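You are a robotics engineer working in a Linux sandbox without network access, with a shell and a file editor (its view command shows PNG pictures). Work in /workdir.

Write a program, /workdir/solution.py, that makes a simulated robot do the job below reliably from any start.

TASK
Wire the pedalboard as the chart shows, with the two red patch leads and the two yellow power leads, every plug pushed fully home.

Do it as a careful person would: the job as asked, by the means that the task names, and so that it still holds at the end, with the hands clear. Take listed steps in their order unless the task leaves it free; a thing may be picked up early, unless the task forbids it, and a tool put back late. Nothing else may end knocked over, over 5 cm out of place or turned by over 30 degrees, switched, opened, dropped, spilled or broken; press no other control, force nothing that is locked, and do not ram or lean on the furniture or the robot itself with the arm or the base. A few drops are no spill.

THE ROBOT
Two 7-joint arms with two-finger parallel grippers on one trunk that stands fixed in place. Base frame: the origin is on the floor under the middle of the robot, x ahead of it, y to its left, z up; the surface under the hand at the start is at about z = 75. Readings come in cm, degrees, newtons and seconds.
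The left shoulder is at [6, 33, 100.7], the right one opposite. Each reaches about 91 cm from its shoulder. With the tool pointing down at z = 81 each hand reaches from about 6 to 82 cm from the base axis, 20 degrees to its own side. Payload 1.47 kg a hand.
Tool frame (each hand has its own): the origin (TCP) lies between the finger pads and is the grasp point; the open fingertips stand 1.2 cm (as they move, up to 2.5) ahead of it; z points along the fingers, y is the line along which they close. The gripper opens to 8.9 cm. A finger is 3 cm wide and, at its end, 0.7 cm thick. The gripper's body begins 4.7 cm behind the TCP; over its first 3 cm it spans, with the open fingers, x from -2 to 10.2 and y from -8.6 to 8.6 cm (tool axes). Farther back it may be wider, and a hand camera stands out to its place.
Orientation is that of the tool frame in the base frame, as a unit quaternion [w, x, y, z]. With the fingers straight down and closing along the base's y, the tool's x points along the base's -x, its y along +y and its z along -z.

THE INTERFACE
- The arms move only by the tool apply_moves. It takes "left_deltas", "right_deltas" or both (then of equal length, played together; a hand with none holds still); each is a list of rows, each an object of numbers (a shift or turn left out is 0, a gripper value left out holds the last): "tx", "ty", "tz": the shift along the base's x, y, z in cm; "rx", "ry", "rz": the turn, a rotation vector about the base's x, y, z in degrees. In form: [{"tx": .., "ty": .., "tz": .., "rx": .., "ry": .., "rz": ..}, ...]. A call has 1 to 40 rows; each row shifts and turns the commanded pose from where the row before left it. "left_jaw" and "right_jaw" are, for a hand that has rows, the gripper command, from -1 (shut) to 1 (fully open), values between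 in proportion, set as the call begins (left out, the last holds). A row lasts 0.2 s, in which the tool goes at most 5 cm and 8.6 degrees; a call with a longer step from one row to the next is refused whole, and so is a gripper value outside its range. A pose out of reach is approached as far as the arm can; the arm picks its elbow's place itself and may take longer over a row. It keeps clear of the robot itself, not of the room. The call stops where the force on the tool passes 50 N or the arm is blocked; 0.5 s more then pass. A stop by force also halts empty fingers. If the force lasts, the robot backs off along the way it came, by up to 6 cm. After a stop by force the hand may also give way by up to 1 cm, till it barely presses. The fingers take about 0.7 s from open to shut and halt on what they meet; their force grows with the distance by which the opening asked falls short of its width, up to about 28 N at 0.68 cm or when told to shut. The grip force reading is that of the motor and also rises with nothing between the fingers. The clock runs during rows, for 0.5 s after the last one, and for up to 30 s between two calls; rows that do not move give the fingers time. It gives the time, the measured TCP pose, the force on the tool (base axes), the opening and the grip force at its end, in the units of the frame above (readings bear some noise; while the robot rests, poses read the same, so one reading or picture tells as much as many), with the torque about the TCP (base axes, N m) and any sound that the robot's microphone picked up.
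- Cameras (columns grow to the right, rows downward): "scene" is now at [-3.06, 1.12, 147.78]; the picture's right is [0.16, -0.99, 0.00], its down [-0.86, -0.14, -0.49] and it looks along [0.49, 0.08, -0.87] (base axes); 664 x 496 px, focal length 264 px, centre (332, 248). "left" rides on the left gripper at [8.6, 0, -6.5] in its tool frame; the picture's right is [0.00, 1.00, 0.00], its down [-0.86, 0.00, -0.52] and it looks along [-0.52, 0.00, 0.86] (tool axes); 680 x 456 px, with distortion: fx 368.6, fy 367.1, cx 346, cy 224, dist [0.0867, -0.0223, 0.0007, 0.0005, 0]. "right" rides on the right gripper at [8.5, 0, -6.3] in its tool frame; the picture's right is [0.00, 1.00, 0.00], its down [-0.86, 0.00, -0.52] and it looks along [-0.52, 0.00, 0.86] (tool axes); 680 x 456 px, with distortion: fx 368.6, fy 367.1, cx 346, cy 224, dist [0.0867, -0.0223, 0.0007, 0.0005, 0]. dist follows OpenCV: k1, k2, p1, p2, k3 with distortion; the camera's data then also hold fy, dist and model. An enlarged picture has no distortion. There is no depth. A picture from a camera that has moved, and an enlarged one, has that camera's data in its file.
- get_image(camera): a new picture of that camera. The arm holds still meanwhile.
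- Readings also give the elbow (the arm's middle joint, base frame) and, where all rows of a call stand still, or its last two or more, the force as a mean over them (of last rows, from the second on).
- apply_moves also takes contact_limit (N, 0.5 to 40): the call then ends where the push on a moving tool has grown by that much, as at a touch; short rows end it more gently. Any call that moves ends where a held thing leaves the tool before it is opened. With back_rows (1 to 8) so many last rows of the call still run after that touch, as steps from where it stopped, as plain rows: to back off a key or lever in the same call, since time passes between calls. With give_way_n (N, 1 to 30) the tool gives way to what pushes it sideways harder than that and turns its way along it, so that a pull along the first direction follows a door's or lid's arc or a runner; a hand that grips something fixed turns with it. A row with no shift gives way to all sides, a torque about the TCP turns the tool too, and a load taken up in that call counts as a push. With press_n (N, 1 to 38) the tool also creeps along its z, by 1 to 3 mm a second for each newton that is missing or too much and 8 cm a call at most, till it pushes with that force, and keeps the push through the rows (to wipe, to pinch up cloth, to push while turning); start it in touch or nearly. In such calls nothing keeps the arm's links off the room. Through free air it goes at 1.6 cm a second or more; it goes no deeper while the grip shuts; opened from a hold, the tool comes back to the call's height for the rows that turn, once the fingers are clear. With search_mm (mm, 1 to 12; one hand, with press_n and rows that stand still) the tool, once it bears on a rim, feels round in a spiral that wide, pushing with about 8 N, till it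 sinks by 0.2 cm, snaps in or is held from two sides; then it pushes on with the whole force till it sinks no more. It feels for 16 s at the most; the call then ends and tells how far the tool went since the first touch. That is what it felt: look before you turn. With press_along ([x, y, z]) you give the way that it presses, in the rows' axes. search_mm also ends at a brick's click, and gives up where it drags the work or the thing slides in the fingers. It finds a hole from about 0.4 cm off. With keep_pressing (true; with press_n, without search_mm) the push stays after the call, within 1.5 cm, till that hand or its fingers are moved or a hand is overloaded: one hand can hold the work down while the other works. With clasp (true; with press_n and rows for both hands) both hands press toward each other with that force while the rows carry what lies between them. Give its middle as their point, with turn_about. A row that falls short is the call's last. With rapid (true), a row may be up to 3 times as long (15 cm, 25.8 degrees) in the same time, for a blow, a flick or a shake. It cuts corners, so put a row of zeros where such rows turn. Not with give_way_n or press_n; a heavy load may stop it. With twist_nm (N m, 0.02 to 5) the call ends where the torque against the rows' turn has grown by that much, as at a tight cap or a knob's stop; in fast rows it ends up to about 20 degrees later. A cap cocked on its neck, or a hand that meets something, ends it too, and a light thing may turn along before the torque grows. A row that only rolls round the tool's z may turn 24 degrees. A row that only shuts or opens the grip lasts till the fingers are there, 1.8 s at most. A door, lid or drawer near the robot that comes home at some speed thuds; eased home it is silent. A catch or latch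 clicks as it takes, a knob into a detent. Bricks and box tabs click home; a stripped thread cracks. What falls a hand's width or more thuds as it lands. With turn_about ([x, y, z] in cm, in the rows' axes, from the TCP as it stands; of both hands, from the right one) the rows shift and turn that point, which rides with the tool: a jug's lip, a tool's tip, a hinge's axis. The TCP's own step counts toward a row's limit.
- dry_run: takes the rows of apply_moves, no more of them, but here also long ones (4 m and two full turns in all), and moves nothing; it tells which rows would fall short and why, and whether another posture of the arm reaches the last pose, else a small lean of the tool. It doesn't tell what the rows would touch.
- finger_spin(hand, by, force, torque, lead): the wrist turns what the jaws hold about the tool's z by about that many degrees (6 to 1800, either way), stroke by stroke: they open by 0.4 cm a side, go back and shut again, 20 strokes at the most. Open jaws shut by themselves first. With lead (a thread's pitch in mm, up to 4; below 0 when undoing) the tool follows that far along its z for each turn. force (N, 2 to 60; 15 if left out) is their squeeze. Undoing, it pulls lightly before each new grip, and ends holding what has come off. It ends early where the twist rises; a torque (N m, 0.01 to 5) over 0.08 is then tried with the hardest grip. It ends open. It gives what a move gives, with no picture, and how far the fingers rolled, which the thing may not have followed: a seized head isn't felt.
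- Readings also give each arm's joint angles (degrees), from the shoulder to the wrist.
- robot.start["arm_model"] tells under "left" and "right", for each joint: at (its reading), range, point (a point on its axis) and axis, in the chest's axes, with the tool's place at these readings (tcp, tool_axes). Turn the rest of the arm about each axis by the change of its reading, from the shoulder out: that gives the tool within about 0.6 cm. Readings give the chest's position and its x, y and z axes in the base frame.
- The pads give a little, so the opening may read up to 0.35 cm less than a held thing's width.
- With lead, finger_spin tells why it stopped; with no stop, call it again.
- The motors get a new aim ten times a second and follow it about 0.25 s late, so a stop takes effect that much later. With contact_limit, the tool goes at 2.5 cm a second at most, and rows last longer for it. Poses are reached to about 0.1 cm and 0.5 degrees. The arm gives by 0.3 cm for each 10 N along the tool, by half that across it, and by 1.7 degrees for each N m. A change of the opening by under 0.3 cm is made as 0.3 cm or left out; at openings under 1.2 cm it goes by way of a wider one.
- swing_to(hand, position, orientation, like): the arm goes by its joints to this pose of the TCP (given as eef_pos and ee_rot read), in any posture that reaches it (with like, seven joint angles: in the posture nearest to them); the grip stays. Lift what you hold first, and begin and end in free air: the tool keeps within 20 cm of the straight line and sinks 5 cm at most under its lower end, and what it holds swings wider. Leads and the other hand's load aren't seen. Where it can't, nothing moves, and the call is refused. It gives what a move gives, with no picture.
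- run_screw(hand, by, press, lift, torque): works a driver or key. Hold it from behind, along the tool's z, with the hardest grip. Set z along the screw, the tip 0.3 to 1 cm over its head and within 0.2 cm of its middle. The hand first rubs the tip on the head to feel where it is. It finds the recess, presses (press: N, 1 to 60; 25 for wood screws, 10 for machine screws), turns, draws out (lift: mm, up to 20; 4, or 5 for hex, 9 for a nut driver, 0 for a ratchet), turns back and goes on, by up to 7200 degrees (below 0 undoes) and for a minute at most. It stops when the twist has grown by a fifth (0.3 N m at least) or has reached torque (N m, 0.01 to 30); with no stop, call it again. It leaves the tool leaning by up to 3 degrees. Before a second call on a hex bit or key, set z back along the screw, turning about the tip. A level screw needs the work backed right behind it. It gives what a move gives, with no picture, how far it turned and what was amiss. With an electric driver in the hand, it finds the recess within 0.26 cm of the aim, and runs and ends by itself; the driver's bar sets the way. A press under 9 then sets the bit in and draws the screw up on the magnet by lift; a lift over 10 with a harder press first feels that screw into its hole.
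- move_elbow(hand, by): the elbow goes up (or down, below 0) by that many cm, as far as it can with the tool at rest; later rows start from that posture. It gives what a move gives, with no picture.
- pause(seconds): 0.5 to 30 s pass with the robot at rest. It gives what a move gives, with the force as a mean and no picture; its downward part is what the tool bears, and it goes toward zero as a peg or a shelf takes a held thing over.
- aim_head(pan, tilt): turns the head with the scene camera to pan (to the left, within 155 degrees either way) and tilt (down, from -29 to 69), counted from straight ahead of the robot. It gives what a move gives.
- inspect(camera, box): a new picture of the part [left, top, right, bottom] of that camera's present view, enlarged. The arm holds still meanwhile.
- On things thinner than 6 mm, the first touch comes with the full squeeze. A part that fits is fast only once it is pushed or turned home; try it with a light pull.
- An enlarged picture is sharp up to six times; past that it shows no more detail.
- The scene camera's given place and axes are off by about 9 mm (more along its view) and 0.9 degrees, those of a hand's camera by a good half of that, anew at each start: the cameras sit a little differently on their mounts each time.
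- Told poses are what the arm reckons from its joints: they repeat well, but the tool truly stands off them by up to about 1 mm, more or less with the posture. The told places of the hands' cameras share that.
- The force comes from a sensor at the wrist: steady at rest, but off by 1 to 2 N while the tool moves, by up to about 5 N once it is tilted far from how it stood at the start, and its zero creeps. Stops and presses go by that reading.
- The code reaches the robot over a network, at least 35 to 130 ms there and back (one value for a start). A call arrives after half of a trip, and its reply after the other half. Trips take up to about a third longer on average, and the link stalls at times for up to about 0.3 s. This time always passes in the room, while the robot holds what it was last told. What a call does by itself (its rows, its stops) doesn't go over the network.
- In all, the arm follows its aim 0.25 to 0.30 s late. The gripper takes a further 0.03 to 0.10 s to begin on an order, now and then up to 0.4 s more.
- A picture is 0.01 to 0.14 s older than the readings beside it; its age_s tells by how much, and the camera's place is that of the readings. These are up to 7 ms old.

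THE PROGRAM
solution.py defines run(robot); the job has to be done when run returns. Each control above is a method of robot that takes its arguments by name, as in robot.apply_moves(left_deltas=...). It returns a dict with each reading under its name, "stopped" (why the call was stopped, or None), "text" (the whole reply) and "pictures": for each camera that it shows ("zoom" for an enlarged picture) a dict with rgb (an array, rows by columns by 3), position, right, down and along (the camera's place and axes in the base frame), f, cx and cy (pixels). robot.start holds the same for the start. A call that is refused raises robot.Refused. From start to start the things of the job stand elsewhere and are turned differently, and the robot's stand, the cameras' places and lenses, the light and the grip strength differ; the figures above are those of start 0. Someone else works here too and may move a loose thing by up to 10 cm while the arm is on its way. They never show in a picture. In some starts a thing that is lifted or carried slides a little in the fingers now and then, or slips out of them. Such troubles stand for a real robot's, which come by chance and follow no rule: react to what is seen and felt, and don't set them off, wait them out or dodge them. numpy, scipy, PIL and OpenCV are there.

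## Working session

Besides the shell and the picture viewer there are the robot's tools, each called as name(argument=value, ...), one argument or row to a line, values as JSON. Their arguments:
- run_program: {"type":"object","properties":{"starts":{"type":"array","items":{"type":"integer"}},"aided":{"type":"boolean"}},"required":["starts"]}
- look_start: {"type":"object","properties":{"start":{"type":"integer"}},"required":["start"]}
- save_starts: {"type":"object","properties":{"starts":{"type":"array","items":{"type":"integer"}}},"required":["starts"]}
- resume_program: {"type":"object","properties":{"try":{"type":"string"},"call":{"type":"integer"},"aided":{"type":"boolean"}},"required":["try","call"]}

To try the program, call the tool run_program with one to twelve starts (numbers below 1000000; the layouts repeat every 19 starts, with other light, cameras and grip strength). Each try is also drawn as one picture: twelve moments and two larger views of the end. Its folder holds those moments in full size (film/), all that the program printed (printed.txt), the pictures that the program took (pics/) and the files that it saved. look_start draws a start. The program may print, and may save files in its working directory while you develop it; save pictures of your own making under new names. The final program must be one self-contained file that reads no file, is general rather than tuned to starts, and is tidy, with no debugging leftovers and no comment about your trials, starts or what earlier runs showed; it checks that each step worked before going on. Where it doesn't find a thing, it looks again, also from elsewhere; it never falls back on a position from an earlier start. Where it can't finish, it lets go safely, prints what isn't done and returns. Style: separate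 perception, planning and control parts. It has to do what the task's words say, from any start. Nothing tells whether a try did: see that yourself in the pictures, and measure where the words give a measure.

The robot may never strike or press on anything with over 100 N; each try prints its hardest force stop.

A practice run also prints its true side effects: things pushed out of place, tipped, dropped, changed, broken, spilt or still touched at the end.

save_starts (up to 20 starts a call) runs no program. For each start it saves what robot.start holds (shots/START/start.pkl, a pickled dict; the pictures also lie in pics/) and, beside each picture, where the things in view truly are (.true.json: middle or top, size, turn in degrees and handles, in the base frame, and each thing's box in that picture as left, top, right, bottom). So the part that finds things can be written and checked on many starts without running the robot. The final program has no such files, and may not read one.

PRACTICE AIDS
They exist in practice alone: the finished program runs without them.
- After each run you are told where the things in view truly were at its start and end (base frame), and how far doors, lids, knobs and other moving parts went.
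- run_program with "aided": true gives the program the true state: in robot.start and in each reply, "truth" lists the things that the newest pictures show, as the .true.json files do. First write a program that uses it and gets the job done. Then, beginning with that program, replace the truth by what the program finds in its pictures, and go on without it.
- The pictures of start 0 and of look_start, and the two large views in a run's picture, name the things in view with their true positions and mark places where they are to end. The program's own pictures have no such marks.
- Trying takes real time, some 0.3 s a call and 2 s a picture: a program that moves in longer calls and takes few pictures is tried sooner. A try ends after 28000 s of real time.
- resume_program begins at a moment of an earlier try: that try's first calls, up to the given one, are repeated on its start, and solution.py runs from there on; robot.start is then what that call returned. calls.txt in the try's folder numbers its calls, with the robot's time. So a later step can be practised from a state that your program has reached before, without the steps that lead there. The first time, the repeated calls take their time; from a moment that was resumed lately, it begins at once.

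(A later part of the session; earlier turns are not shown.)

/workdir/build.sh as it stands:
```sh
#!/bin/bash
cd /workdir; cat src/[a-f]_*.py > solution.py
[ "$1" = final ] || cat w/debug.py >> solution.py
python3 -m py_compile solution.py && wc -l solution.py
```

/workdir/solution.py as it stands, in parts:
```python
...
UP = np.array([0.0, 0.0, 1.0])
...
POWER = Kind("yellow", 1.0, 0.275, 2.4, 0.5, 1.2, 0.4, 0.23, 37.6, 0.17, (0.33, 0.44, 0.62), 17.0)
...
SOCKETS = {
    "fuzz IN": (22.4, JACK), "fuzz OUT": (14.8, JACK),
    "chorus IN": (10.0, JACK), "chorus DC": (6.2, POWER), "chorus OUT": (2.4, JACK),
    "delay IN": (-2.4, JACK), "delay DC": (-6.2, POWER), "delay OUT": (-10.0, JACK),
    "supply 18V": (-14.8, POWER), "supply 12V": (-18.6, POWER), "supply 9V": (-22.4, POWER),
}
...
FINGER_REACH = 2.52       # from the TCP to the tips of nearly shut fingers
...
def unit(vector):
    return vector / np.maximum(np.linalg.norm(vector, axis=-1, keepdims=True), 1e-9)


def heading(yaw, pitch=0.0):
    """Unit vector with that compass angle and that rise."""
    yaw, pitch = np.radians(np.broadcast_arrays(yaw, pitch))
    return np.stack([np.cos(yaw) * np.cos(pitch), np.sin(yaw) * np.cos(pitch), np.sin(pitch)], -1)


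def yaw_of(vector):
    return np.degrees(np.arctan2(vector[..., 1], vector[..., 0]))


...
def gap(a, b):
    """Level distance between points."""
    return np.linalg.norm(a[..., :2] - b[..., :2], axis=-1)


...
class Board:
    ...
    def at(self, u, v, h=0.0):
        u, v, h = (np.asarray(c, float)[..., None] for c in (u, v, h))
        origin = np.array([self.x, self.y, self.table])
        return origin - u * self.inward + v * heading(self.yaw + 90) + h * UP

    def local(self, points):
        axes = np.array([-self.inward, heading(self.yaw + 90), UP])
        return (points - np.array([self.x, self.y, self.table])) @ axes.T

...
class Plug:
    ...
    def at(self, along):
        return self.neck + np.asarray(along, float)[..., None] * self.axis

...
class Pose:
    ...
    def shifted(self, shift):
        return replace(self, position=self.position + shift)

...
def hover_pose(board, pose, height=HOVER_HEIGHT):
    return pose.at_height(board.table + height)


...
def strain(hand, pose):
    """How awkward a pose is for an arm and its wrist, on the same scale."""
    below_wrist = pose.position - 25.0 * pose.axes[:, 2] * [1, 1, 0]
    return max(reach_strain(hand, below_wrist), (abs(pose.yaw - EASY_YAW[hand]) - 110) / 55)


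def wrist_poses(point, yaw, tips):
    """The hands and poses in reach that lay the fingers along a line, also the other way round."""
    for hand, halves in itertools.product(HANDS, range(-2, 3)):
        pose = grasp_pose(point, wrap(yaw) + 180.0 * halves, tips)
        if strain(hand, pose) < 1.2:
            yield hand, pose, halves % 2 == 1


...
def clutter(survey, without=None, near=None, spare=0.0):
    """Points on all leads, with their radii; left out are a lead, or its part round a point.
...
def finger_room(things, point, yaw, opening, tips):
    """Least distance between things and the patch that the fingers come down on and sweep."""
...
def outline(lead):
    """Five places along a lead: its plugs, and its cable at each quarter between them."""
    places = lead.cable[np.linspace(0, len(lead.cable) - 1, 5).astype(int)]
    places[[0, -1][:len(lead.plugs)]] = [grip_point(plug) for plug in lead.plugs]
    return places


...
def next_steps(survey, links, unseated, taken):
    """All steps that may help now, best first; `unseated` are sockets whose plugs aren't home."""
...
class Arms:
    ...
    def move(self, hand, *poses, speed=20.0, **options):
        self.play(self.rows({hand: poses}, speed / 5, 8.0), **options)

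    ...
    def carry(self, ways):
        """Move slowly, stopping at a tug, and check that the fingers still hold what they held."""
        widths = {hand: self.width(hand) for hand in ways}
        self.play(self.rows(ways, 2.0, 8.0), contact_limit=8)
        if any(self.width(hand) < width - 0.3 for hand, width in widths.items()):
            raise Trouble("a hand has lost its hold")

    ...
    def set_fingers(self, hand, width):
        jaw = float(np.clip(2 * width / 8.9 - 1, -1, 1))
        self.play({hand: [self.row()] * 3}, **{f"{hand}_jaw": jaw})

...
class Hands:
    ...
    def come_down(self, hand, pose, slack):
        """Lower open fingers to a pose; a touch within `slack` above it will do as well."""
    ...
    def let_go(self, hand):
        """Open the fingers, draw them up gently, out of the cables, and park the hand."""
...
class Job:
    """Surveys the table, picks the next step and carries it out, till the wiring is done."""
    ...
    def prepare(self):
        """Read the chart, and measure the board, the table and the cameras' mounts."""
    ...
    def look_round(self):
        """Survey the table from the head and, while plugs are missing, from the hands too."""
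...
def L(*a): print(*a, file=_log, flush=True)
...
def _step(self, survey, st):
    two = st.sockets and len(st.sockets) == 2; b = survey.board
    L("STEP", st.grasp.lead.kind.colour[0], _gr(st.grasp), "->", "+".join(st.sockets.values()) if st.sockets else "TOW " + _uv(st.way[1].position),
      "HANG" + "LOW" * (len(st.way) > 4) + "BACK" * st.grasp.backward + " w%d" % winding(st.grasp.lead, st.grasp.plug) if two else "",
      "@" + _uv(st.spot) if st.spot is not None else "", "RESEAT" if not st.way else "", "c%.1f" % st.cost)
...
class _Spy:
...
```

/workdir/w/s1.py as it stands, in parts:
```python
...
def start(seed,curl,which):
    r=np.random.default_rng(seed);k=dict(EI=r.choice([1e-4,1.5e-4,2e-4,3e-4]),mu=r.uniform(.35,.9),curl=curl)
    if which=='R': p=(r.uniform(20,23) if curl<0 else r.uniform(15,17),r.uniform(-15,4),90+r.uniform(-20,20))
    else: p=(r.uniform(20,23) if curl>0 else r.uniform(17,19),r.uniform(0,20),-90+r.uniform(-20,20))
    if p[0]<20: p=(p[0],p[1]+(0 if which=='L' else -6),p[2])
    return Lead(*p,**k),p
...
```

View /workdir/runs/044_start344/film.png

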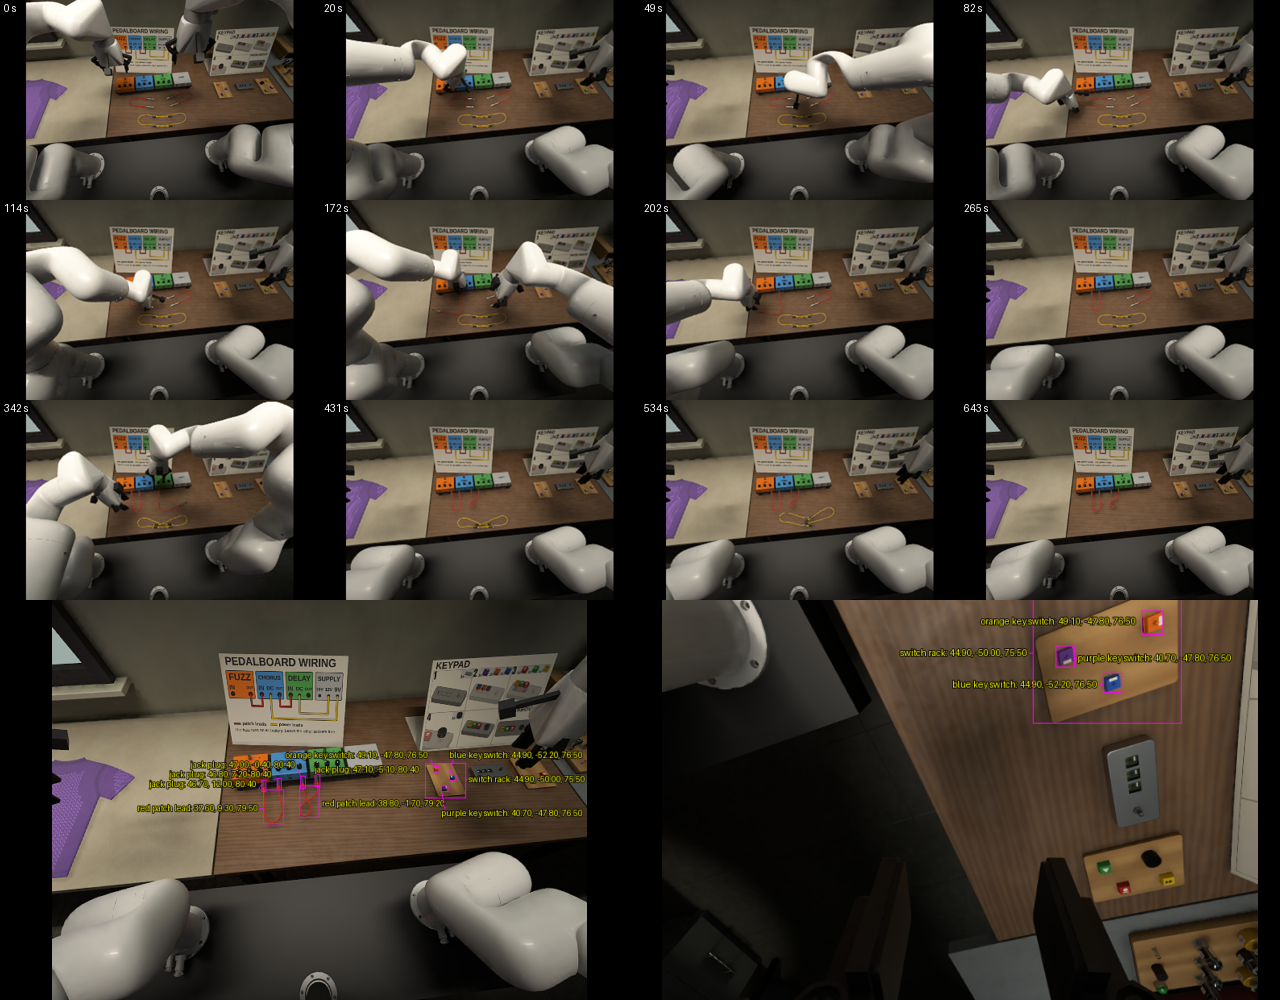

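```bash
cd /workdir && python3 - <<'E'
import cv2, numpy as np, glob
rows=[]
for s in (306,325,344,363,382,401):
    r=[]
    for k in (2,4,6,7,9):
        f=f'runs/044_start{s}/sv{k:02d}.jpg'
        im=cv2.imread(f)
        if im is None: im=np.zeros((463,1050,3),np.uint8)
        c=im[170:430,290:830].copy(); c=cv2.resize(c,None,fx=0.7,fy=0.7,interpolation=cv2.INTER_AREA)
        cv2.putText(c,f'{s}/{k}',(3,14),0,0.5,(0,255,255),1); r.append(c)
    rows.append(np.hstack(r))
cv2.imwrite('w/t.png',np.vstack(rows))
E
for s in 306 325 344 363 382 401; do echo == $s; grep -E "^(SURVEY)" runs/044_start$s/log.txt | head -n 6 | sed -E "s/\{.*//; s/'r:[^']*',? ?//g; s/board [-0-9. ]+//" | cut -c1-190; done
```

```text
== 306
SURVEY 1 call 37 t 51.3 ['y:(24.2,1.4,89)-(18.2,1.1,88)', 'y:(19.1,-6.1,-96)-(25.1,-5.6,-95)'] 
SURVEY 2 call 51 t 84.6 ['y:(24.2,1.4,89)-(18.2,1.1,89)', 'y:(19.1,-6.1,-95)-(25.0,-5.6,-96)'] 
SURVEY 3 call 92 t 182.4 ['y:(24.2,1.4,89)-(18.2,1.1,88)', 'y:(19.1,-6.1,-95)-(25.1,-5.6,-95)'] 
SURVEY 4 call 134 t 256.9 ['y:(24.2,1.4,89)-(18.2,1.1,89)', 'y:(19.1,-6.1,-96)-(25.0,-5.6,-95)'] 
SURVEY 5 call 174 t 340.7 ['y:(24.4,-5.4,-86)-(23.1,-5.2,-84)', 'y:(23.4,1.6,108)-(25.1,1.7,100)'] 
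SURVEY 6 call 215 t 417.9 ['y:(23.2,-5.1,-86)-(24.6,-5.4,-84)', 'y:(23.4,1.4,110)-(25.3,1.7,99)'] 
== 325
SURVEY 1 call 37 t 52.4 ['y:(24.2,1.4,87)-(18.2,1.1,88)', 'y:(19.0,-6.1,-96)-(25.0,-5.7,-95)'] 
SURVEY 2 call 50 t 86.1 ['y:(24.2,1.4,87)-(18.2,1.1,88)', 'y:(19.0,-6.1,-96)-(25.0,-5.7,-95)'] 
SURVEY 3 call 91 t 186.9 ['y:(24.2,1.4,87)-(18.2,1.1,88)', 'y:(19.0,-6.1,-96)-(25.0,-5.6,-95)'] 
SURVEY 4 call 130 t 259.5 ['y:(24.2,1.4,88)-(18.2,1.1,88)', 'y:(19.0,-6.1,-95)-(25.0,-5.7,-95)'] 
SURVEY 5 call 172 t 346.9 ['y:(24.2,1.4,88)-(18.2,1.1,88)', 'y:(25.0,-5.7,-95)-(20.4,-5.7,-112)'] 
SURVEY 6 call 212 t 424.8 ['y:(24.2,1.4,88)-(18.2,1.1,88)', 'y:(20.4,-5.7,-112)-(25.0,-5.6,-95)'] 
== 344
SURVEY 1 call 37 t 53.4 ['y:(24.2,1.4,87)-(18.2,1.1,88)', 'y:(19.0,-6.0,-96)-(25.0,-5.6,-97)'] 
SURVEY 2 call 51 t 88.3 ['y:(24.2,1.4,87)-(18.2,1.1,88)', 'y:(19.0,-6.0,-96)-(25.0,-5.6,-96)'] 
SURVEY 3 call 94 t 191.9 ['y:(24.2,1.4,88)-(18.2,1.1,88)', 'y:(19.1,-6.0,-95)-(25.0,-5.6,-96)'] 
SURVEY 4 call 133 t 265.4 ['y:(24.1,1.4,89)-(18.2,1.1,89)', 'y:(19.0,-6.1,-96)-(25.0,-5.6,-96)'] 
SURVEY 5 call 173 t 350.9 ['y:(25.0,1.0,90)-(23.3,0.3,97)', 'y:(23.9,-5.2,-101)-(25.7,-5.4,-97)'] 
SURVEY 6 call 215 t 430.4 ['y:(24.0,-5.2,-99)-(25.6,-5.4,-96)', 'y:(25.0,1.0,91)-(23.4,0.1,95)'] 
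== 363
SURVEY 1 call 37 t 53.0 ['y:(19.0,-6.1,-95)-(25.0,-5.6,-95)', 'y:(18.2,1.1,89)-(24.2,1.4,88)'] 
SURVEY 2 call 50 t 85.9 ['y:(19.0,-6.1,-95)-(25.0,-5.6,-95)', 'y:(18.2,1.1,89)-(24.2,1.4,88)'] 
SURVEY 3 call 94 t 189.6 ['y:(24.2,1.4,89)-(18.2,1.1,89)', 'y:(19.0,-6.1,-96)-(25.0,-5.6,-95)'] 
SURVEY 4 call 134 t 265.2 ['y:(19.0,-6.1,-96)-(25.0,-5.6,-96)', 'y:(18.2,1.1,89)-(24.2,1.4,89)'] 
SURVEY 5 call 177 t 353.8 ['y:(23.8,0.6,94)-(25.3,1.2,95)', 'y:(24.3,-5.0,-93)-(25.7,-5.5,-93)'] 
SURVEY 6 call 217 t 433.0 ['y:(23.9,0.3,103)-(25.7,1.4,99)', 'y:(23.8,-5.1,-92)-(25.4,-5.5,-88)'] 
== 382
SURVEY 1 call 37 t 51.9 ['y:(19.0,-6.1,-95)-(25.0,-5.6,-96)', 'y:(24.2,1.5,88)-(18.2,1.1,89)'] 
SURVEY 2 call 50 t 84.6 ['y:(24.1,1.5,88)-(18.2,1.1,89)', 'y:(19.0,-6.1,-95)-(25.0,-5.6,-96)'] 
SURVEY 3 call 91 t 183.4 ['y:(24.2,1.5,89)-(18.2,1.1,90)', 'y:(19.1,-6.1,-95)-(25.0,-5.6,-96)'] 
SURVEY 4 call 130 t 255.5 ['y:(19.0,-6.1,-95)-(25.0,-5.6,-96)', 'y:(24.2,1.4,88)-(18.2,1.1,89)'] 
SURVEY 5 call 170 t 339.5 ['y:(19.8,-5.9,-105)-(25.0,-5.6,-96)', 'y:(24.2,1.5,89)-(18.2,1.1,88)'] 
SURVEY 6 call 210 t 416.2 ['y:(19.8,-5.9,-105)-(25.0,-5.6,-96)', 'y:(24.2,1.4,89)-(18.2,1.1,88)'] 
== 401
SURVEY 1 call 37 t 52.7 ['y:(19.0,-6.0,-96)-(25.0,-5.6,-95)', 'y:(24.1,1.4,89)-(18.2,1.1,88)'] 
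SURVEY 2 call 53 t 89.2 ['y:(24.1,1.4,89)-(18.2,1.1,89)', 'y:(19.0,-6.0,-96)-(25.0,-5.6,-95)'] 
SURVEY 3 call 94 t 189.8 ['y:(24.1,1.4,89)-(18.2,1.1,89)', 'y:(19.1,-6.0,-95)-(25.0,-5.6,-96)'] 
SURVEY 4 call 135 t 265.8 ['y:(24.1,1.4,89)-(18.2,1.1,89)', 'y:(19.1,-6.0,-95)-(25.0,-5.6,-95)'] 
SURVEY 5 call 177 t 353.2 ['y:(24.2,1.4,89)-(18.2,1.1,88)', 'y:(25.0,-5.6,-95)-(20.0,-5.8,-109)'] 
SURVEY 6 call 217 t 432.1 ['y:(20.0,-5.8,-108)-(25.0,-5.6,-96)', 'y:(24.2,1.4,89)-(18.2,1.1,88)'] [ WARN:0@0.035] global loadsave.cpp:275 findDecoder imread_('runs/044_start325/sv09.jpg'): can't open/read file: check file path/integrity
[ WARN:0@0.075] global loadsave.cpp:275 findDecoder imread_('runs/044_start382/sv09.jpg'): can't open/read file: check file path/integrity
[ WARN:0@0.089] global loadsave.cpp:275 findDecoder imread_('runs/044_start401/sv09.jpg'): can't open/read file: check file path/integrity
```

View /workdir/w/t.png

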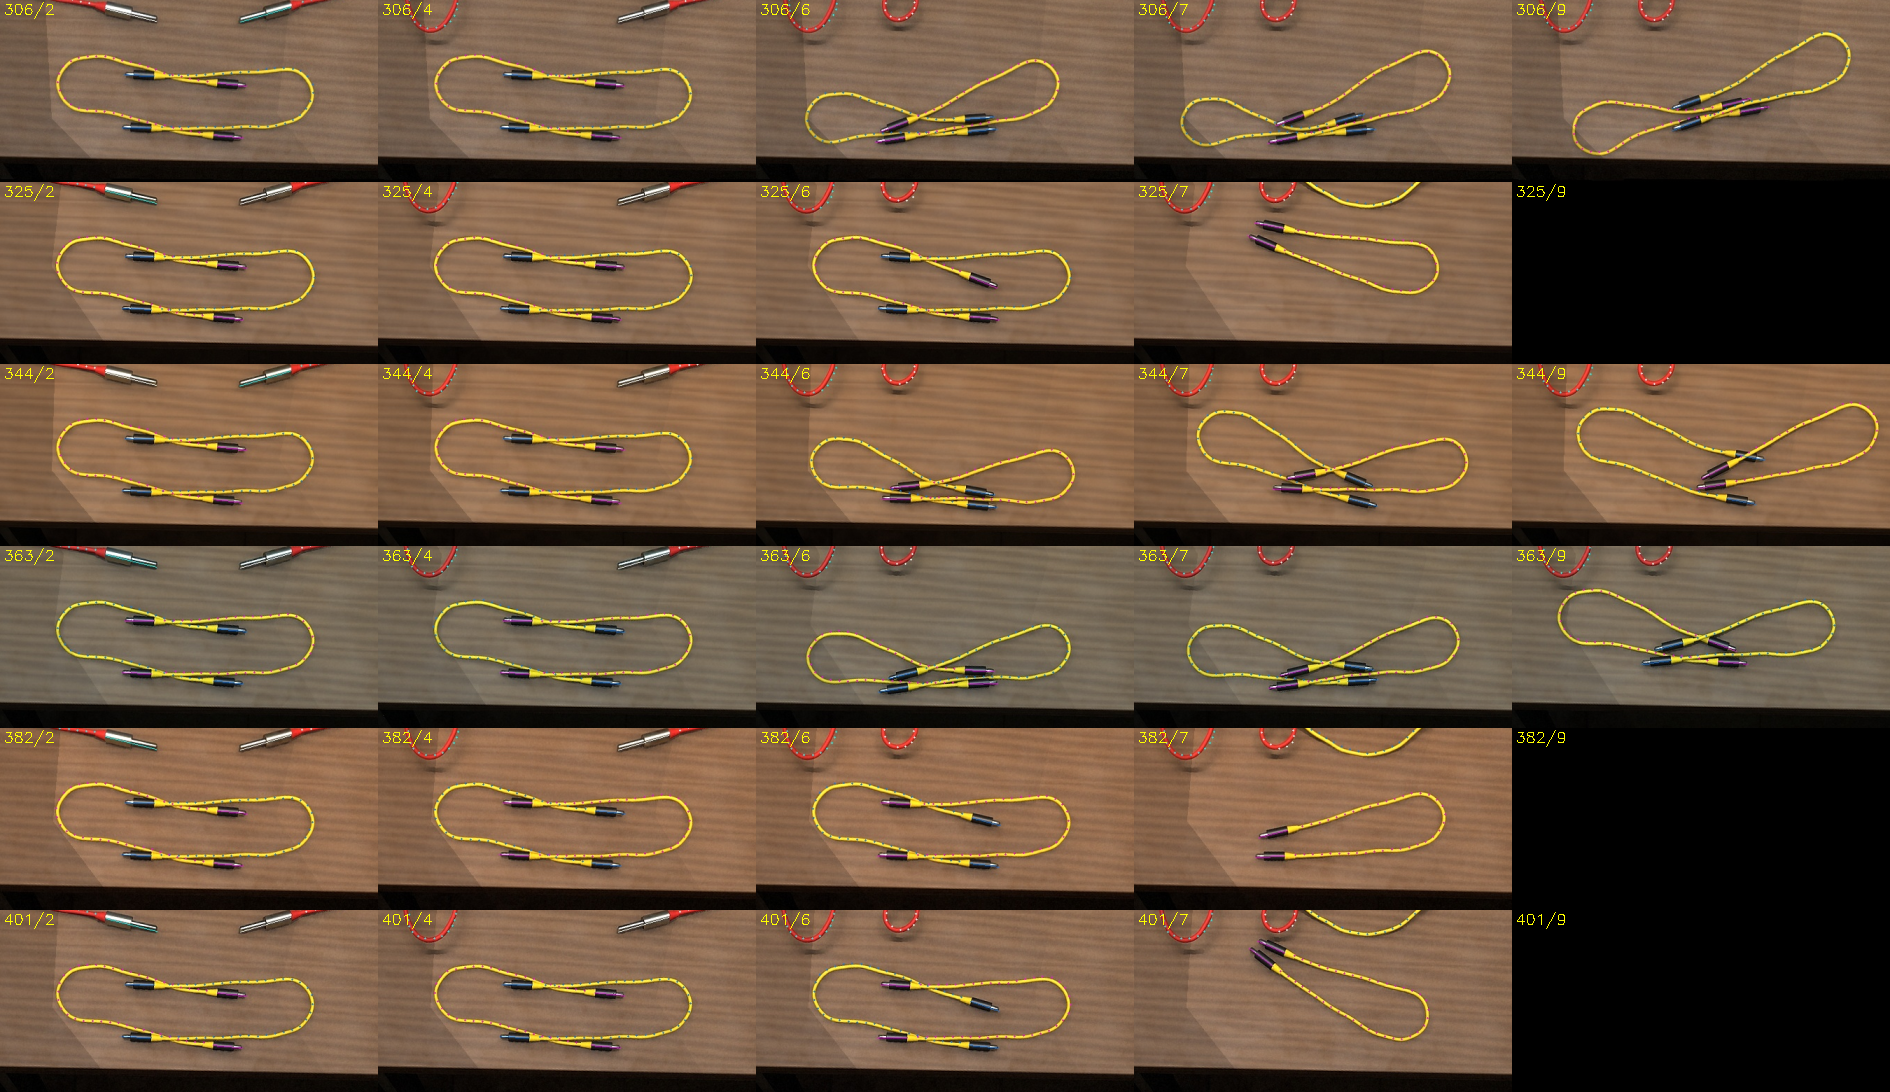

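```bash
cd /workdir && python3 - <<'E'
import cv2, numpy as np, glob
rows=[]
for ss in ((306,325,344),(363,382,401)):
  for k in (4,5):
    r=[]
    for s in ss:
        f=f'runs/044_start{s}/sv{k:02d}.jpg'
        im=cv2.imread(f)
        c=im[20:430,200:950].copy(); c=cv2.resize(c,None,fx=0.7,fy=0.7,interpolation=cv2.INTER_AREA)
        cv2.putText(c,f'{s}/{k}',(3,14),0,0.5,(0,255,255),1); r.append(c)
    rows.append(np.hstack(r))
cv2.imwrite('w/t.png',np.vstack(rows))
E
for s in 306 325 344; do echo == $s; grep -E "^(STEP r|SURVEY [2-6])" runs/044_start$s/log.txt | sed -E "s/\{.*//; s/'y:[^']*',? ?//g; s/board [-0-9. ]+//" | cut -c1-190; done
```

```text
== 306
SURVEY 2 call 51 t 84.6 ['r:(10.4,-14.5,106)-(4.5,-12.9,107)', 'r:(4.7,5.4,-103)-(10.6,6.7,-104)', ] 
STEP r (10.6,6.7,-104) left -102/2.8 -> chorus IN  @(12.0,29.0)  c0.4
SURVEY 3 call 92 t 182.4 ['r:chorus IN-(12.2,22.7,72)', 'r:(10.4,-14.5,106)-(4.6,-12.9,106)', ] 
STEP r (12.2,22.7,72) left 73/2.8 -> fuzz OUT    c0.7
SURVEY 4 call 134 t 256.9 ['r:fuzz OUT-chorus IN', 'r:(4.6,-12.9,106)-(10.4,-14.5,106)', ] 
STEP r (10.4,-14.5,106) right 107/2.8 -> delay IN  @(12.0,-21.4)  c3.7
SURVEY 5 call 174 t 340.7 ['r:fuzz OUT-chorus IN', 'r:delay IN-(12.4,-14.5,-71)', ] 
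STEP r (12.4,-14.5,-71) right -70/2.8 -> chorus OUT    c1.2
SURVEY 6 call 215 t 417.9 ['r:fuzz OUT-chorus IN', 'r:chorus OUT-delay IN', ] 
== 325
SURVEY 2 call 50 t 86.1 ['r:(10.6,6.7,-103)-(4.7,5.4,-104)', 'r:(4.6,-12.9,106)-(10.4,-14.5,106)', ] 
STEP r (10.6,6.7,-103) left -102/2.8 -> chorus IN  @(12.0,29.0)  c0.4
SURVEY 3 call 91 t 186.9 ['r:chorus IN-(12.1,22.7,69)', 'r:(4.6,-12.9,106)-(10.4,-14.5,107)', ] 
STEP r (12.1,22.7,69) left 71/2.8 -> fuzz OUT    c0.7
SURVEY 4 call 130 t 259.5 ['r:fuzz OUT-chorus IN', 'r:(4.6,-12.9,106)-(10.4,-14.5,107)', ] 
STEP r (10.4,-14.5,107) right 108/2.8 -> delay IN  @(12.0,-21.4)  c4.0
SURVEY 5 call 172 t 346.9 ['r:fuzz OUT-chorus IN', 'r:delay IN-(12.3,-14.8,-71)', ] 
STEP r (12.3,-14.8,-71) right -70/2.8 -> chorus OUT    c1.2
SURVEY 6 call 212 t 424.8 ['r:fuzz OUT-chorus IN', 'r:chorus OUT-delay IN', ] 
== 344
SURVEY 2 call 51 t 88.3 ['r:(10.4,-14.4,106)-(4.6,-12.9,106)', 'r:(10.6,6.7,-103)-(4.7,5.4,-104)', ] 
STEP r (10.6,6.7,-103) left -102/2.8 -> chorus IN  @(12.0,29.0)  c0.4
SURVEY 3 call 94 t 191.9 ['r:chorus IN-(12.1,22.7,70)', 'r:(10.4,-14.4,106)-(4.6,-12.9,106)', ] 
STEP r (12.1,22.7,70) left 71/2.8 -> fuzz OUT    c0.7
SURVEY 4 call 133 t 265.4 ['r:fuzz OUT-chorus IN', 'r:(10.4,-14.5,106)-(4.5,-12.9,106)', ] 
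STEP r (10.4,-14.5,106) right 107/2.8 -> delay IN  @(12.0,-21.4)  c4.0
SURVEY 5 call 173 t 350.9 ['r:fuzz OUT-chorus IN', 'r:delay IN-(12.3,-15.2,-72)', ] 
STEP r (12.3,-15.2,-72) right -71/2.8 -> chorus OUT    c1.2
SURVEY 6 call 215 t 430.4 ['r:fuzz OUT-chorus IN', 'r:chorus OUT-delay IN', ] 
```

View /workdir/w/t.png

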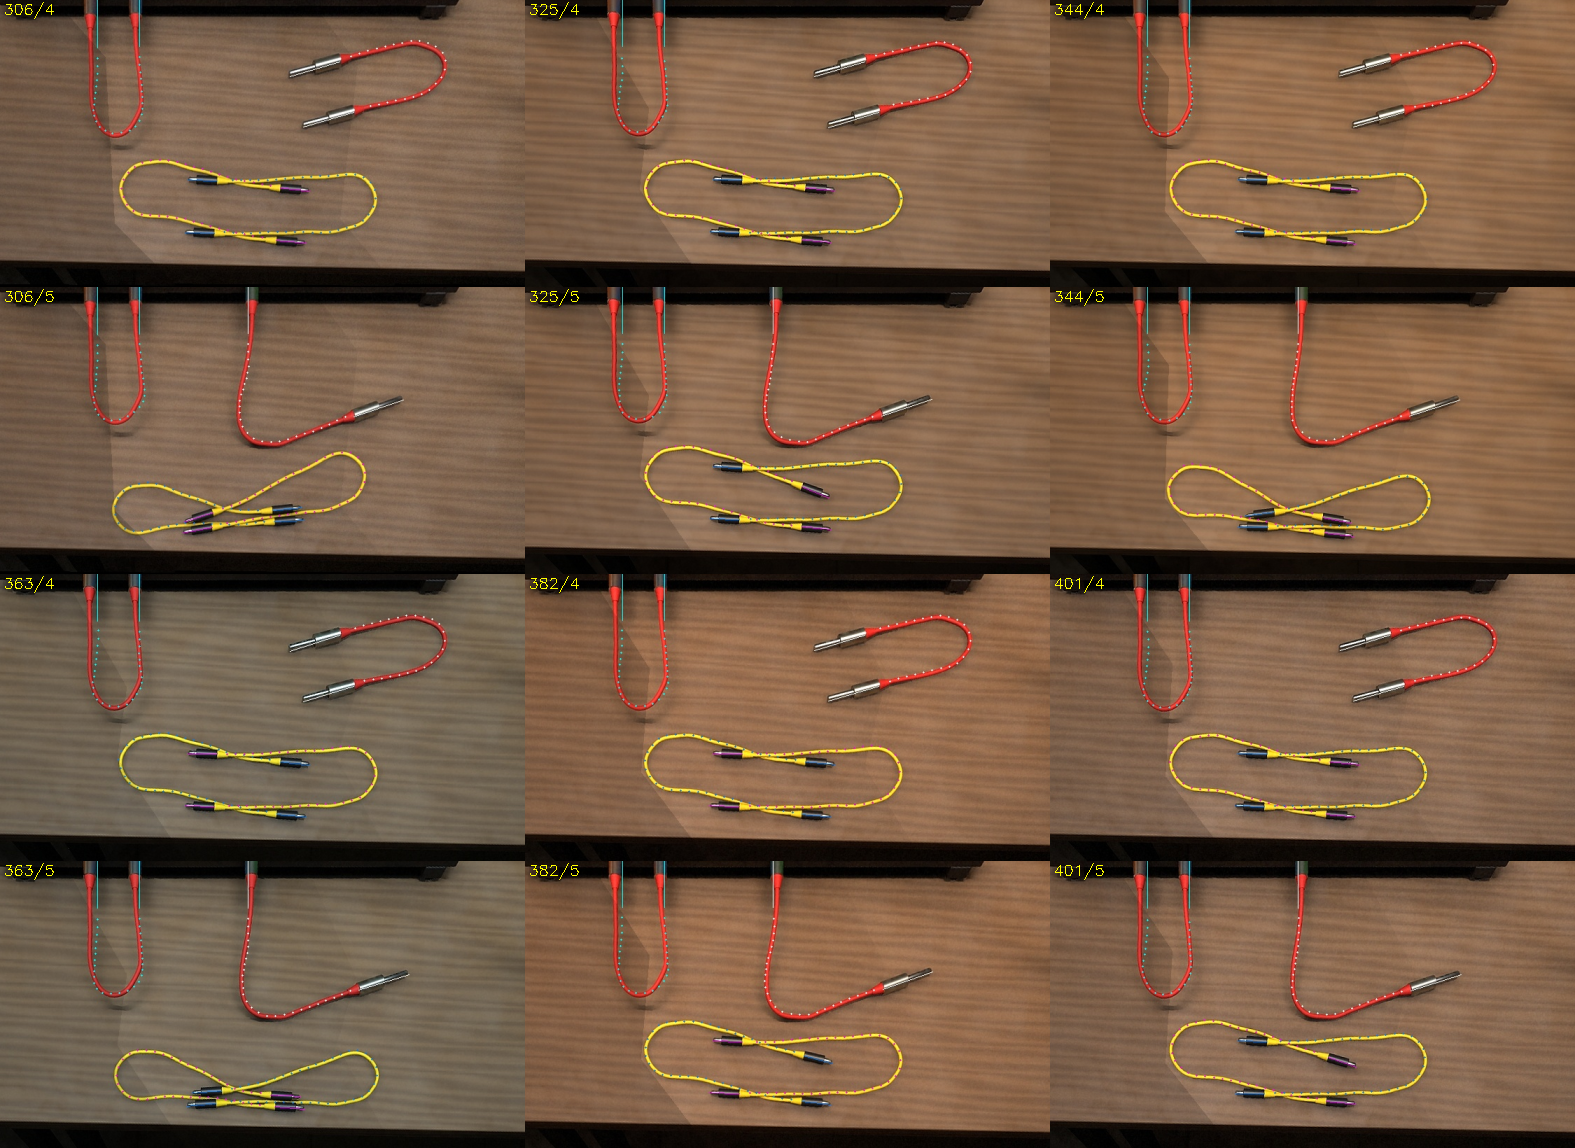

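```bash
cd /workdir; cat w/diag4.py; cat w/p2.py; ls w/*.py; ls runs | sed 's/_start.*//' | uniq | tr '\n' ' '; for d in runs/0{3[0-9],4[0-2]}_start*; do s=${d##*start}; if [ $((s % 19)) = 2 ] && [ -f $d/log.txt ]; then echo "== $d"; grep -E "^(STEP y|  TROUBLE)" $d/log.txt | tail -n +2 | cut -c1-110 | grep -v "row 14"; fi; done | head -90
```

```text
# ---- diagnostic: push the plugs of each yellow lead together, then wire only the yellows ----
_prepare = Job.prepare
def prepare(self):
    _prepare(self); arms, hands = self.arms, self.hands
    self.links = [l for l in self.links if SOCKETS[l[0]][1] is POWER]
    s = self.look_round(); b = s.board
    for lead in s.leads:
        if lead.kind is POWER and len(lead.plugs) == 2:
            inner, outer = sorted(lead.plugs, key=lambda p: b.local(p.neck)[0])
            d = outer.neck - inner.neck; n = unit(d); yaw = yaw_of(inner.axis)
            hand, pose, _ = min(wrist_poses(inner.at(0.5) - 2.2 * n, yaw, b.table + 0.1), key=lambda x: strain(x[0], x[1]))
            hands.held[hand] = None
            with suppress(*self.troubles):
                arms.set_fingers(hand, 0.0); arms.move(hand, hover_pose(b, pose)); hands.come_down(hand, pose, 0.3)
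                arms.move(hand, pose.shifted(d - 0.4 * n), speed=1.5); arms.move(hand, pose.shifted(d - 2 * n), speed=3); arms.move(hand, pose.shifted(d - 2 * n + 8 * UP))
            hands.let_go(hand)
Job.prepare = prepare
_take = Hands.take
def take(self, grasp):
    try: _take(self, grasp)
    finally:
        if grasp.ahead: _S["k"] = _S.get("k", 0) + 1; cv2.imwrite("took%d.jpg" % _S["k"], self.eyes.look(grasp.hand).rgb[:, :, ::-1])
Hands.take = take
MOST_STEPS = 5
import sys,time; sys.path.insert(0,'/workdir/w')
from lay import *
exec(open('/workdir/src/e_plan.py').read())
np.set_printoptions(precision=1,suppress=True,linewidth=200)
LINKS=[('fuzz OUT','chorus IN'),('chorus OUT','delay IN'),('chorus DC','supply 9V'),('delay DC','supply 12V')]
def pl(b,p): return p.socket or "(%.0f,%.0f,%d)" % (*b.local(p.neck)[:2], wrap(yaw_of(p.axis) - b.yaw))
def uv(b,p): return "(%.0f,%.0f)"%tuple(b.local(p)[:2])
def how(st): return 'L'*(len(st.way)>4)+'B'*st.grasp.backward
def show(b,st):
    g=st.grasp;w=(pl(b,g.plug) if g.plug else 'pinch'+uv(b,g.pose.position))+('^' if 2.8<g.pose.position[2]-b.table<4 else '')
    to='+'.join(st.sockets.values()) if st.sockets else uv(b,st.way[-1].position)
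    if not st.sockets: to="TOW"+uv(b,st.way[1].position)
    if st.sockets and len(st.sockets)==2: to=to[:5]+how(st)
    return f"{g.lead.kind.colour[0]}{w}>{to}{' @'+uv(b,st.spot) if st.spot is not None else ''} {g.hand[0]}{g.pose.yaw:.0f}/{g.opening:.1f}{'%+.1f'%g.ahead if g.ahead else ''} c{st.cost:.1f}"
def loads(f):
    d=pickle.load(open(f,'rb'))
    for p in d['pics']: p['rgb']=cv2.imdecode(p['rgb'],1)
    b=Board(*d['board']);K={'red':JACK,'yellow':POWER}
    known=[Lead(K[l[0][0]],[Plug(K[c],n,a,s) for c,n,a,s in l],None) for l in d['known'] if l]
    return [View(p,d['mount']) for p in d['pics']],b,known,d
def distinct(b,steps,n):
    out=[];seen=set()
    for x in steps:
        k=show(b,x).rsplit(' ',2)[0]
        if k not in seen: seen.add(k);out.append(show(b,x))
        if len(out)==n: break
    return ' | '.join(out)
if __name__=='__main__':
  for f in sys.argv[1:] or range(19):
    if str(f).isdigit(): V,b=layout(int(f));known=[]
    else: V,b,known,d=loads(f)
    t0=time.time();s=survey_table(V,b,known);t1=time.time()
    st=next_steps(s,LINKS,[],[])
    print(str(f)[-20:],'%.1f %.1f'%(t1-t0,time.time()-t1),distinct(b,st,3))
w/cal.py
w/cal2.py
w/cal3.py
w/cam.py
w/coarse.py
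w/collect.py
w/crops.py
w/d1.py
w/d2.py
w/d3.py
w/d_leads_038.py
w/data.py
w/debug.py
w/det.py
w/diag1.py
w/diag2.py
w/diag3.py
w/diag4.py
w/exp1.py
w/exp_L.py
w/exp_hang.py
w/exp_pinch.py
w/final_043.py
w/h1.py
w/h2.py
w/h3.py
w/h4.py
w/hd.py
w/he.py
w/hn.py
w/hq.py
w/hv.py
w/ik.py
w/ik2.py
w/kin.py
w/lay.py
w/lib0.py
w/lib1.py
w/mkres.py
w/mont.py
w/p1.py
w/p2.py
w/p3.py
w/q1.py
w/q2.py
w/q3.py
w/q4.py
w/rest.py
w/resume.py
w/roll.py
w/s1.py
w/s2.py
w/s3.py
w/s4.py
w/s5.py
w/sim.py
w/sim2.py
w/t1.py
w/t2.py
w/t3.py
w/t4.py
w/t5.py
w/t6.py
w/t7.py
w/t8.py
w/t9.py
w/tile.py
w/tp.py
w/vp.py
w/zl.py
002 003 004 005 006 007 008 009 010 011 012 013 014 015 016 017 018 019 020 021 022 023 024 025 026 027 028 029 030 031 032 033 034 035 036 037 038 039 040 041 042 043 044 == runs/032_start230
STEP y (19.4,-6.0,-101)^ left -100/2.4 -> TOW (21.2,-5.6)    c17.5
STEP y (21.2,-5.3,-102) left -101/2.1 -> chorus DC+supply 9V HANG w-183 @(18.8,7.3)  c16.9
  TROUBLE 282 the board isn't where it was seen
  TROUBLE 287 the board isn't where it was seen
STEP y pinch(15.9,-11.6) left -27/1.4 -> TOW (21.1,-14.5)    c24.3
STEP y (18.3,2.4,104) right 106/2.4 -> delay DC+supply 12V HANG w211 @(19.0,-0.7)  c25.0
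  TROUBLE 378 the board isn't where it was seen
  TROUBLE 383 the board isn't where it was seen
STEP y (8.9,-19.0,5) right 186/2.4 -> supply 12V    c5.6
  TROUBLE 407 the board isn't where it was seen
STEP y (9.8,-19.0,3) left -174/2.4 -> supply 12V    c9.0
  TROUBLE 430 the plug has slid too far in the fingers
STEP y (10.6,-18.5,8) right 189/2.4 -> supply 12V    c9.0
  TROUBLE 449 stopped in row 3 (right hand): the force on the tool changed by as much as was asked; the comman
STEP y (11.4,-18.4,5) left -172/2.4 -> supply 12V    c8.8
  TROUBLE 471 the plug has slid too far in the fingers
STEP y (14.8,9.4,165) right 167/1.8 -> supply 9V    c11.6
STEP y delay DC left 1/2.0 -> delay DC+supply 12V HANG w-176 @(18.7,7.5)  c13.1
  TROUBLE 574 the board isn't where it was seen
  TROUBLE 579 the board isn't where it was seen
  TROUBLE 580 stopped in row 21 (right hand): the force on the tool changed by as much as was asked; the comma
== runs/033_start230
  TROUBLE 62 stopped in row 2 (left hand): the held thing left the tool; the commanded pose is now the measure
STEP y (19.0,-6.1,-96)^ left -94/2.4 -> TOW (21.0,-6.2)    c19.4
== runs/033_start249
  TROUBLE 103 stopped in row 4 (left hand): the held thing left the tool; the commanded pose is now the measur
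STEP y (19.1,-6.1,-95)^ left -94/2.4 -> TOW (21.1,-6.1)    c16.4
STEP y pinch(19.3,2.0) left -95/1.4 -> TOW (14.9,6.2)    c21.8
STEP y (15.8,-2.4,-77) left -75/2.4 -> chorus DC+supply 9V HANG w-163 @(18.8,7.2)  c21.0
STEP y (21.2,1.1,86) left 88/1.8 -> delay DC+supply 12V HANG w-198 @(18.8,7.2)  c7.7
== runs/035_start211
STEP y (18.2,1.1,88) right 89/2.1 AHEAD6.0 -> delay DC+supply 12V HANG w182 @(19.0,-0.8)  c22.0
STEP y (24.1,-5.0,-119) left -118/2.4 -> chorus DC+supply 9V HANG w-182 @(18.8,7.2)  c1.8
== runs/035_start230
STEP y (18.2,1.1,87) right 89/2.1 AHEAD6.0 -> delay DC+supply 12V HANG w178 @(19.0,-0.7)  c21.2
STEP y (27.1,-3.5,-107) right -105/2.4 -> chorus DC+supply 9V HANG w236 @(19.0,-0.7)  c4.4
== runs/035_start249
  TROUBLE 62 stopped in row 3 (left hand): the held thing left the tool; the commanded pose is now the measure
STEP y (18.2,1.2,88) right 89/2.1 AHEAD6.0 -> delay DC+supply 12V HANG w181 @(19.0,-0.8)  c22.9
STEP y (22.4,-6.5,-109) left -107/2.1 -> chorus DC+supply 9V HANG w-189 @(18.7,7.6)  c1.5
== runs/036_start230
  TROUBLE 65 the cameras don't agree on the sockets
  TROUBLE 98 the cameras don't agree on the sockets
  TROUBLE 131 the cameras don't agree on the sockets
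== runs/037_start230
STEP y (20.7,-5.6,-113) left -111/2.1 -> chorus DC+supply 9V HANG w-199 @(18.8,7.4)  c22.8
  TROUBLE 77 the fingers shut to 0.75 cm
  TROUBLE 88 fake A
  TROUBLE 100 the fingers shut to 0.72 cm
  TROUBLE 110 the fingers shut to 0.75 cm
  TROUBLE 121 the fingers shut to 0.75 cm
  TROUBLE 122 stopped in row 15 (right hand): the force on the tool changed by as much as was asked; the comma
== runs/038_start154
  TROUBLE 99 stopped in row 5 (left hand): the held thing left the tool; the commanded pose is now the measure
STEP y (20.9,-5.5,-117) left -116/2.1 -> chorus DC+supply 9V HANG w-202 @(18.9,7.2)  c14.9
  TROUBLE 251 fake A
  TROUBLE 263 fake B
  TROUBLE 278 the plug has slid too far in the fingers
  TROUBLE 299 the plug has slid too far in the fingers
  TROUBLE 300 stopped in row 23 (left hand): the force on the tool changed by as much as was asked; the comman
STEP y (18.1,2.4,68) left 69/2.4 -> chorus DC    c1.0
STEP y supply 9V right 1/2.0 -> delay DC+supply 12V HANG w205 @(19.0,-0.8)  c9.0
  TROUBLE 373 fake C
  TROUBLE 408 stopped in row 1 (left hand): the force on the tool changed by as much as was asked; the command
  TROUBLE 410 stopped in row 1 (left hand): the force on the tool changed by as much as was asked; the command
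  TROUBLE 414 the plug has slid too far in the fingers
  TROUBLE 417 the plug has slid too far in the fingers
  TROUBLE 418 stopped in row 20 (right hand): the force on the tool changed by as much as was asked; the comma
STEP y (10.5,-19.8,15) right 196/2.4 -> delay DC+supply 12V HANGBACK w217 @(19.0,-0.9)  c31.2
  TROUBLE 462 the plug has slid too far in the fingers
STEP y (8.4,-11.0,87) right 88/2.4 -> delay DC    c0.6
STEP y chorus DC left 1/2.0 -> chorus DC+supply 9V HANG w-268 @(18.8,7.2)  c12.1
== runs/038_start192
STEP y (18.2,1.1,88) right 89/2.4 AHEAD6.0 -> chorus DC+supply 9V HANG w180 @(19.0,-0.8)  c24.8
  TROUBLE 245 fake A
  TROUBLE 257 fake B
STEP y supply 9V right 1/2.0 -> supply 9V   RESEAT c-20.0
  TROUBLE 337 the fingers shut to 0.0 cm
STEP y supply 9V right 181/2.0 -> supply 9V   RESEAT c-16.0
  TROUBLE 364 the fingers shut to 0.0 cm
STEP y supply 9V right 1/2.0 -> supply 9V   RESEAT c-11.0
  TROUBLE 392 the fingers shut to 0.0 cm
STEP y supply 9V left -178/2.0 -> supply 9V   RESEAT c-7.9
  TROUBLE 418 the fingers shut to 0.0 cm
STEP y supply 9V left 1/2.0 -> supply 9V   RESEAT c-4.9
  TROUBLE 448 the fingers shut to 0.0 cm
STEP y supply 9V right 181/2.0 -> supply 9V   RESEAT c-1.0
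  TROUBLE 476 the fingers shut to 0.0 cm
STEP y supply 9V right 1/2.0 -> supply 9V   RESEAT c4.0
```

```bash
cd /workdir && cat > w/diag5.py <<'E'

# ---- diagnostic: hook one of two interlaced leads and pull it out ----
import zlib
def run(robot):
    robot = _Spy(robot); job = Job(robot); job.prepare(); arms, hands = job.arms, job.hands
    code = zlib.crc32(robot.start["pictures"]["scene"]["rgb"].tobytes())
    bunch, side, angle = code % 3 > 0, (1, -1)[code // 3 % 2], (10, 30)[code // 6 % 2]
    L("VARIANT bunch", bunch, "side", side, "angle", angle)
    s = job.look_round(); b = s.board
    def stroke(point, yaw, move, tips):
        hand, pose, _ = min(wrist_poses(point, yaw, b.table + tips), key=lambda x: strain(x[0], x[1]) + strain(x[0], x[1].shifted(move)))
        hands.held[hand] = None
        with suppress(*job.troubles):
            arms.set_fingers(hand, 0.0); arms.move(hand, hover_pose(b, pose)); hands.come_down(hand, pose.shifted(-0.2 * UP), 0.4)
            L("  z", arms.pose(hand).position[2] - FINGER_REACH - b.table)
            arms.carry({hand: [pose, pose.shifted(move)]})
        hands.let_go(hand)
    if bunch:
        stroke(b.at(16.3, -4.5 + code // 12 % 4), b.yaw + 90, -4.2 * b.inward, 0.1)
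        s = job.look_round()
    lead = max((l for l in s.leads if l.kind is POWER), key=lambda l: side * b.local(l.cable.mean(0))[1])
    middle = outline(lead)[[0, -1]].mean(0); apex = lead.cable[gap(lead.cable, middle).argmax()]
    out = unit((apex - middle) * [1, 1, 0]); yaw = yaw_of(out) + 90
    L("ROOM", [round(finger_room(clutter(s), apex - d * out, yaw, 0.0, b.table), 2) for d in (1.5, 2, 2.5, 3, 4)])
    stroke(apex - 2.5 * out, yaw, 19 * heading(b.yaw + side * (90 - angle)), 0.1)
    s = job.look_round()
    for st in next_steps(s, [l for l in job.links if SOCKETS[l[0]][1] is POWER], [], [])[:2]: _step(job, s, st)
    L("END real %.0f s" % (_time.time() - _S["t0"]))
E
./build.sh && cat w/diag5.py >> solution.py && python3 -m py_compile solution.py
```

```text
2291 solution.py
```

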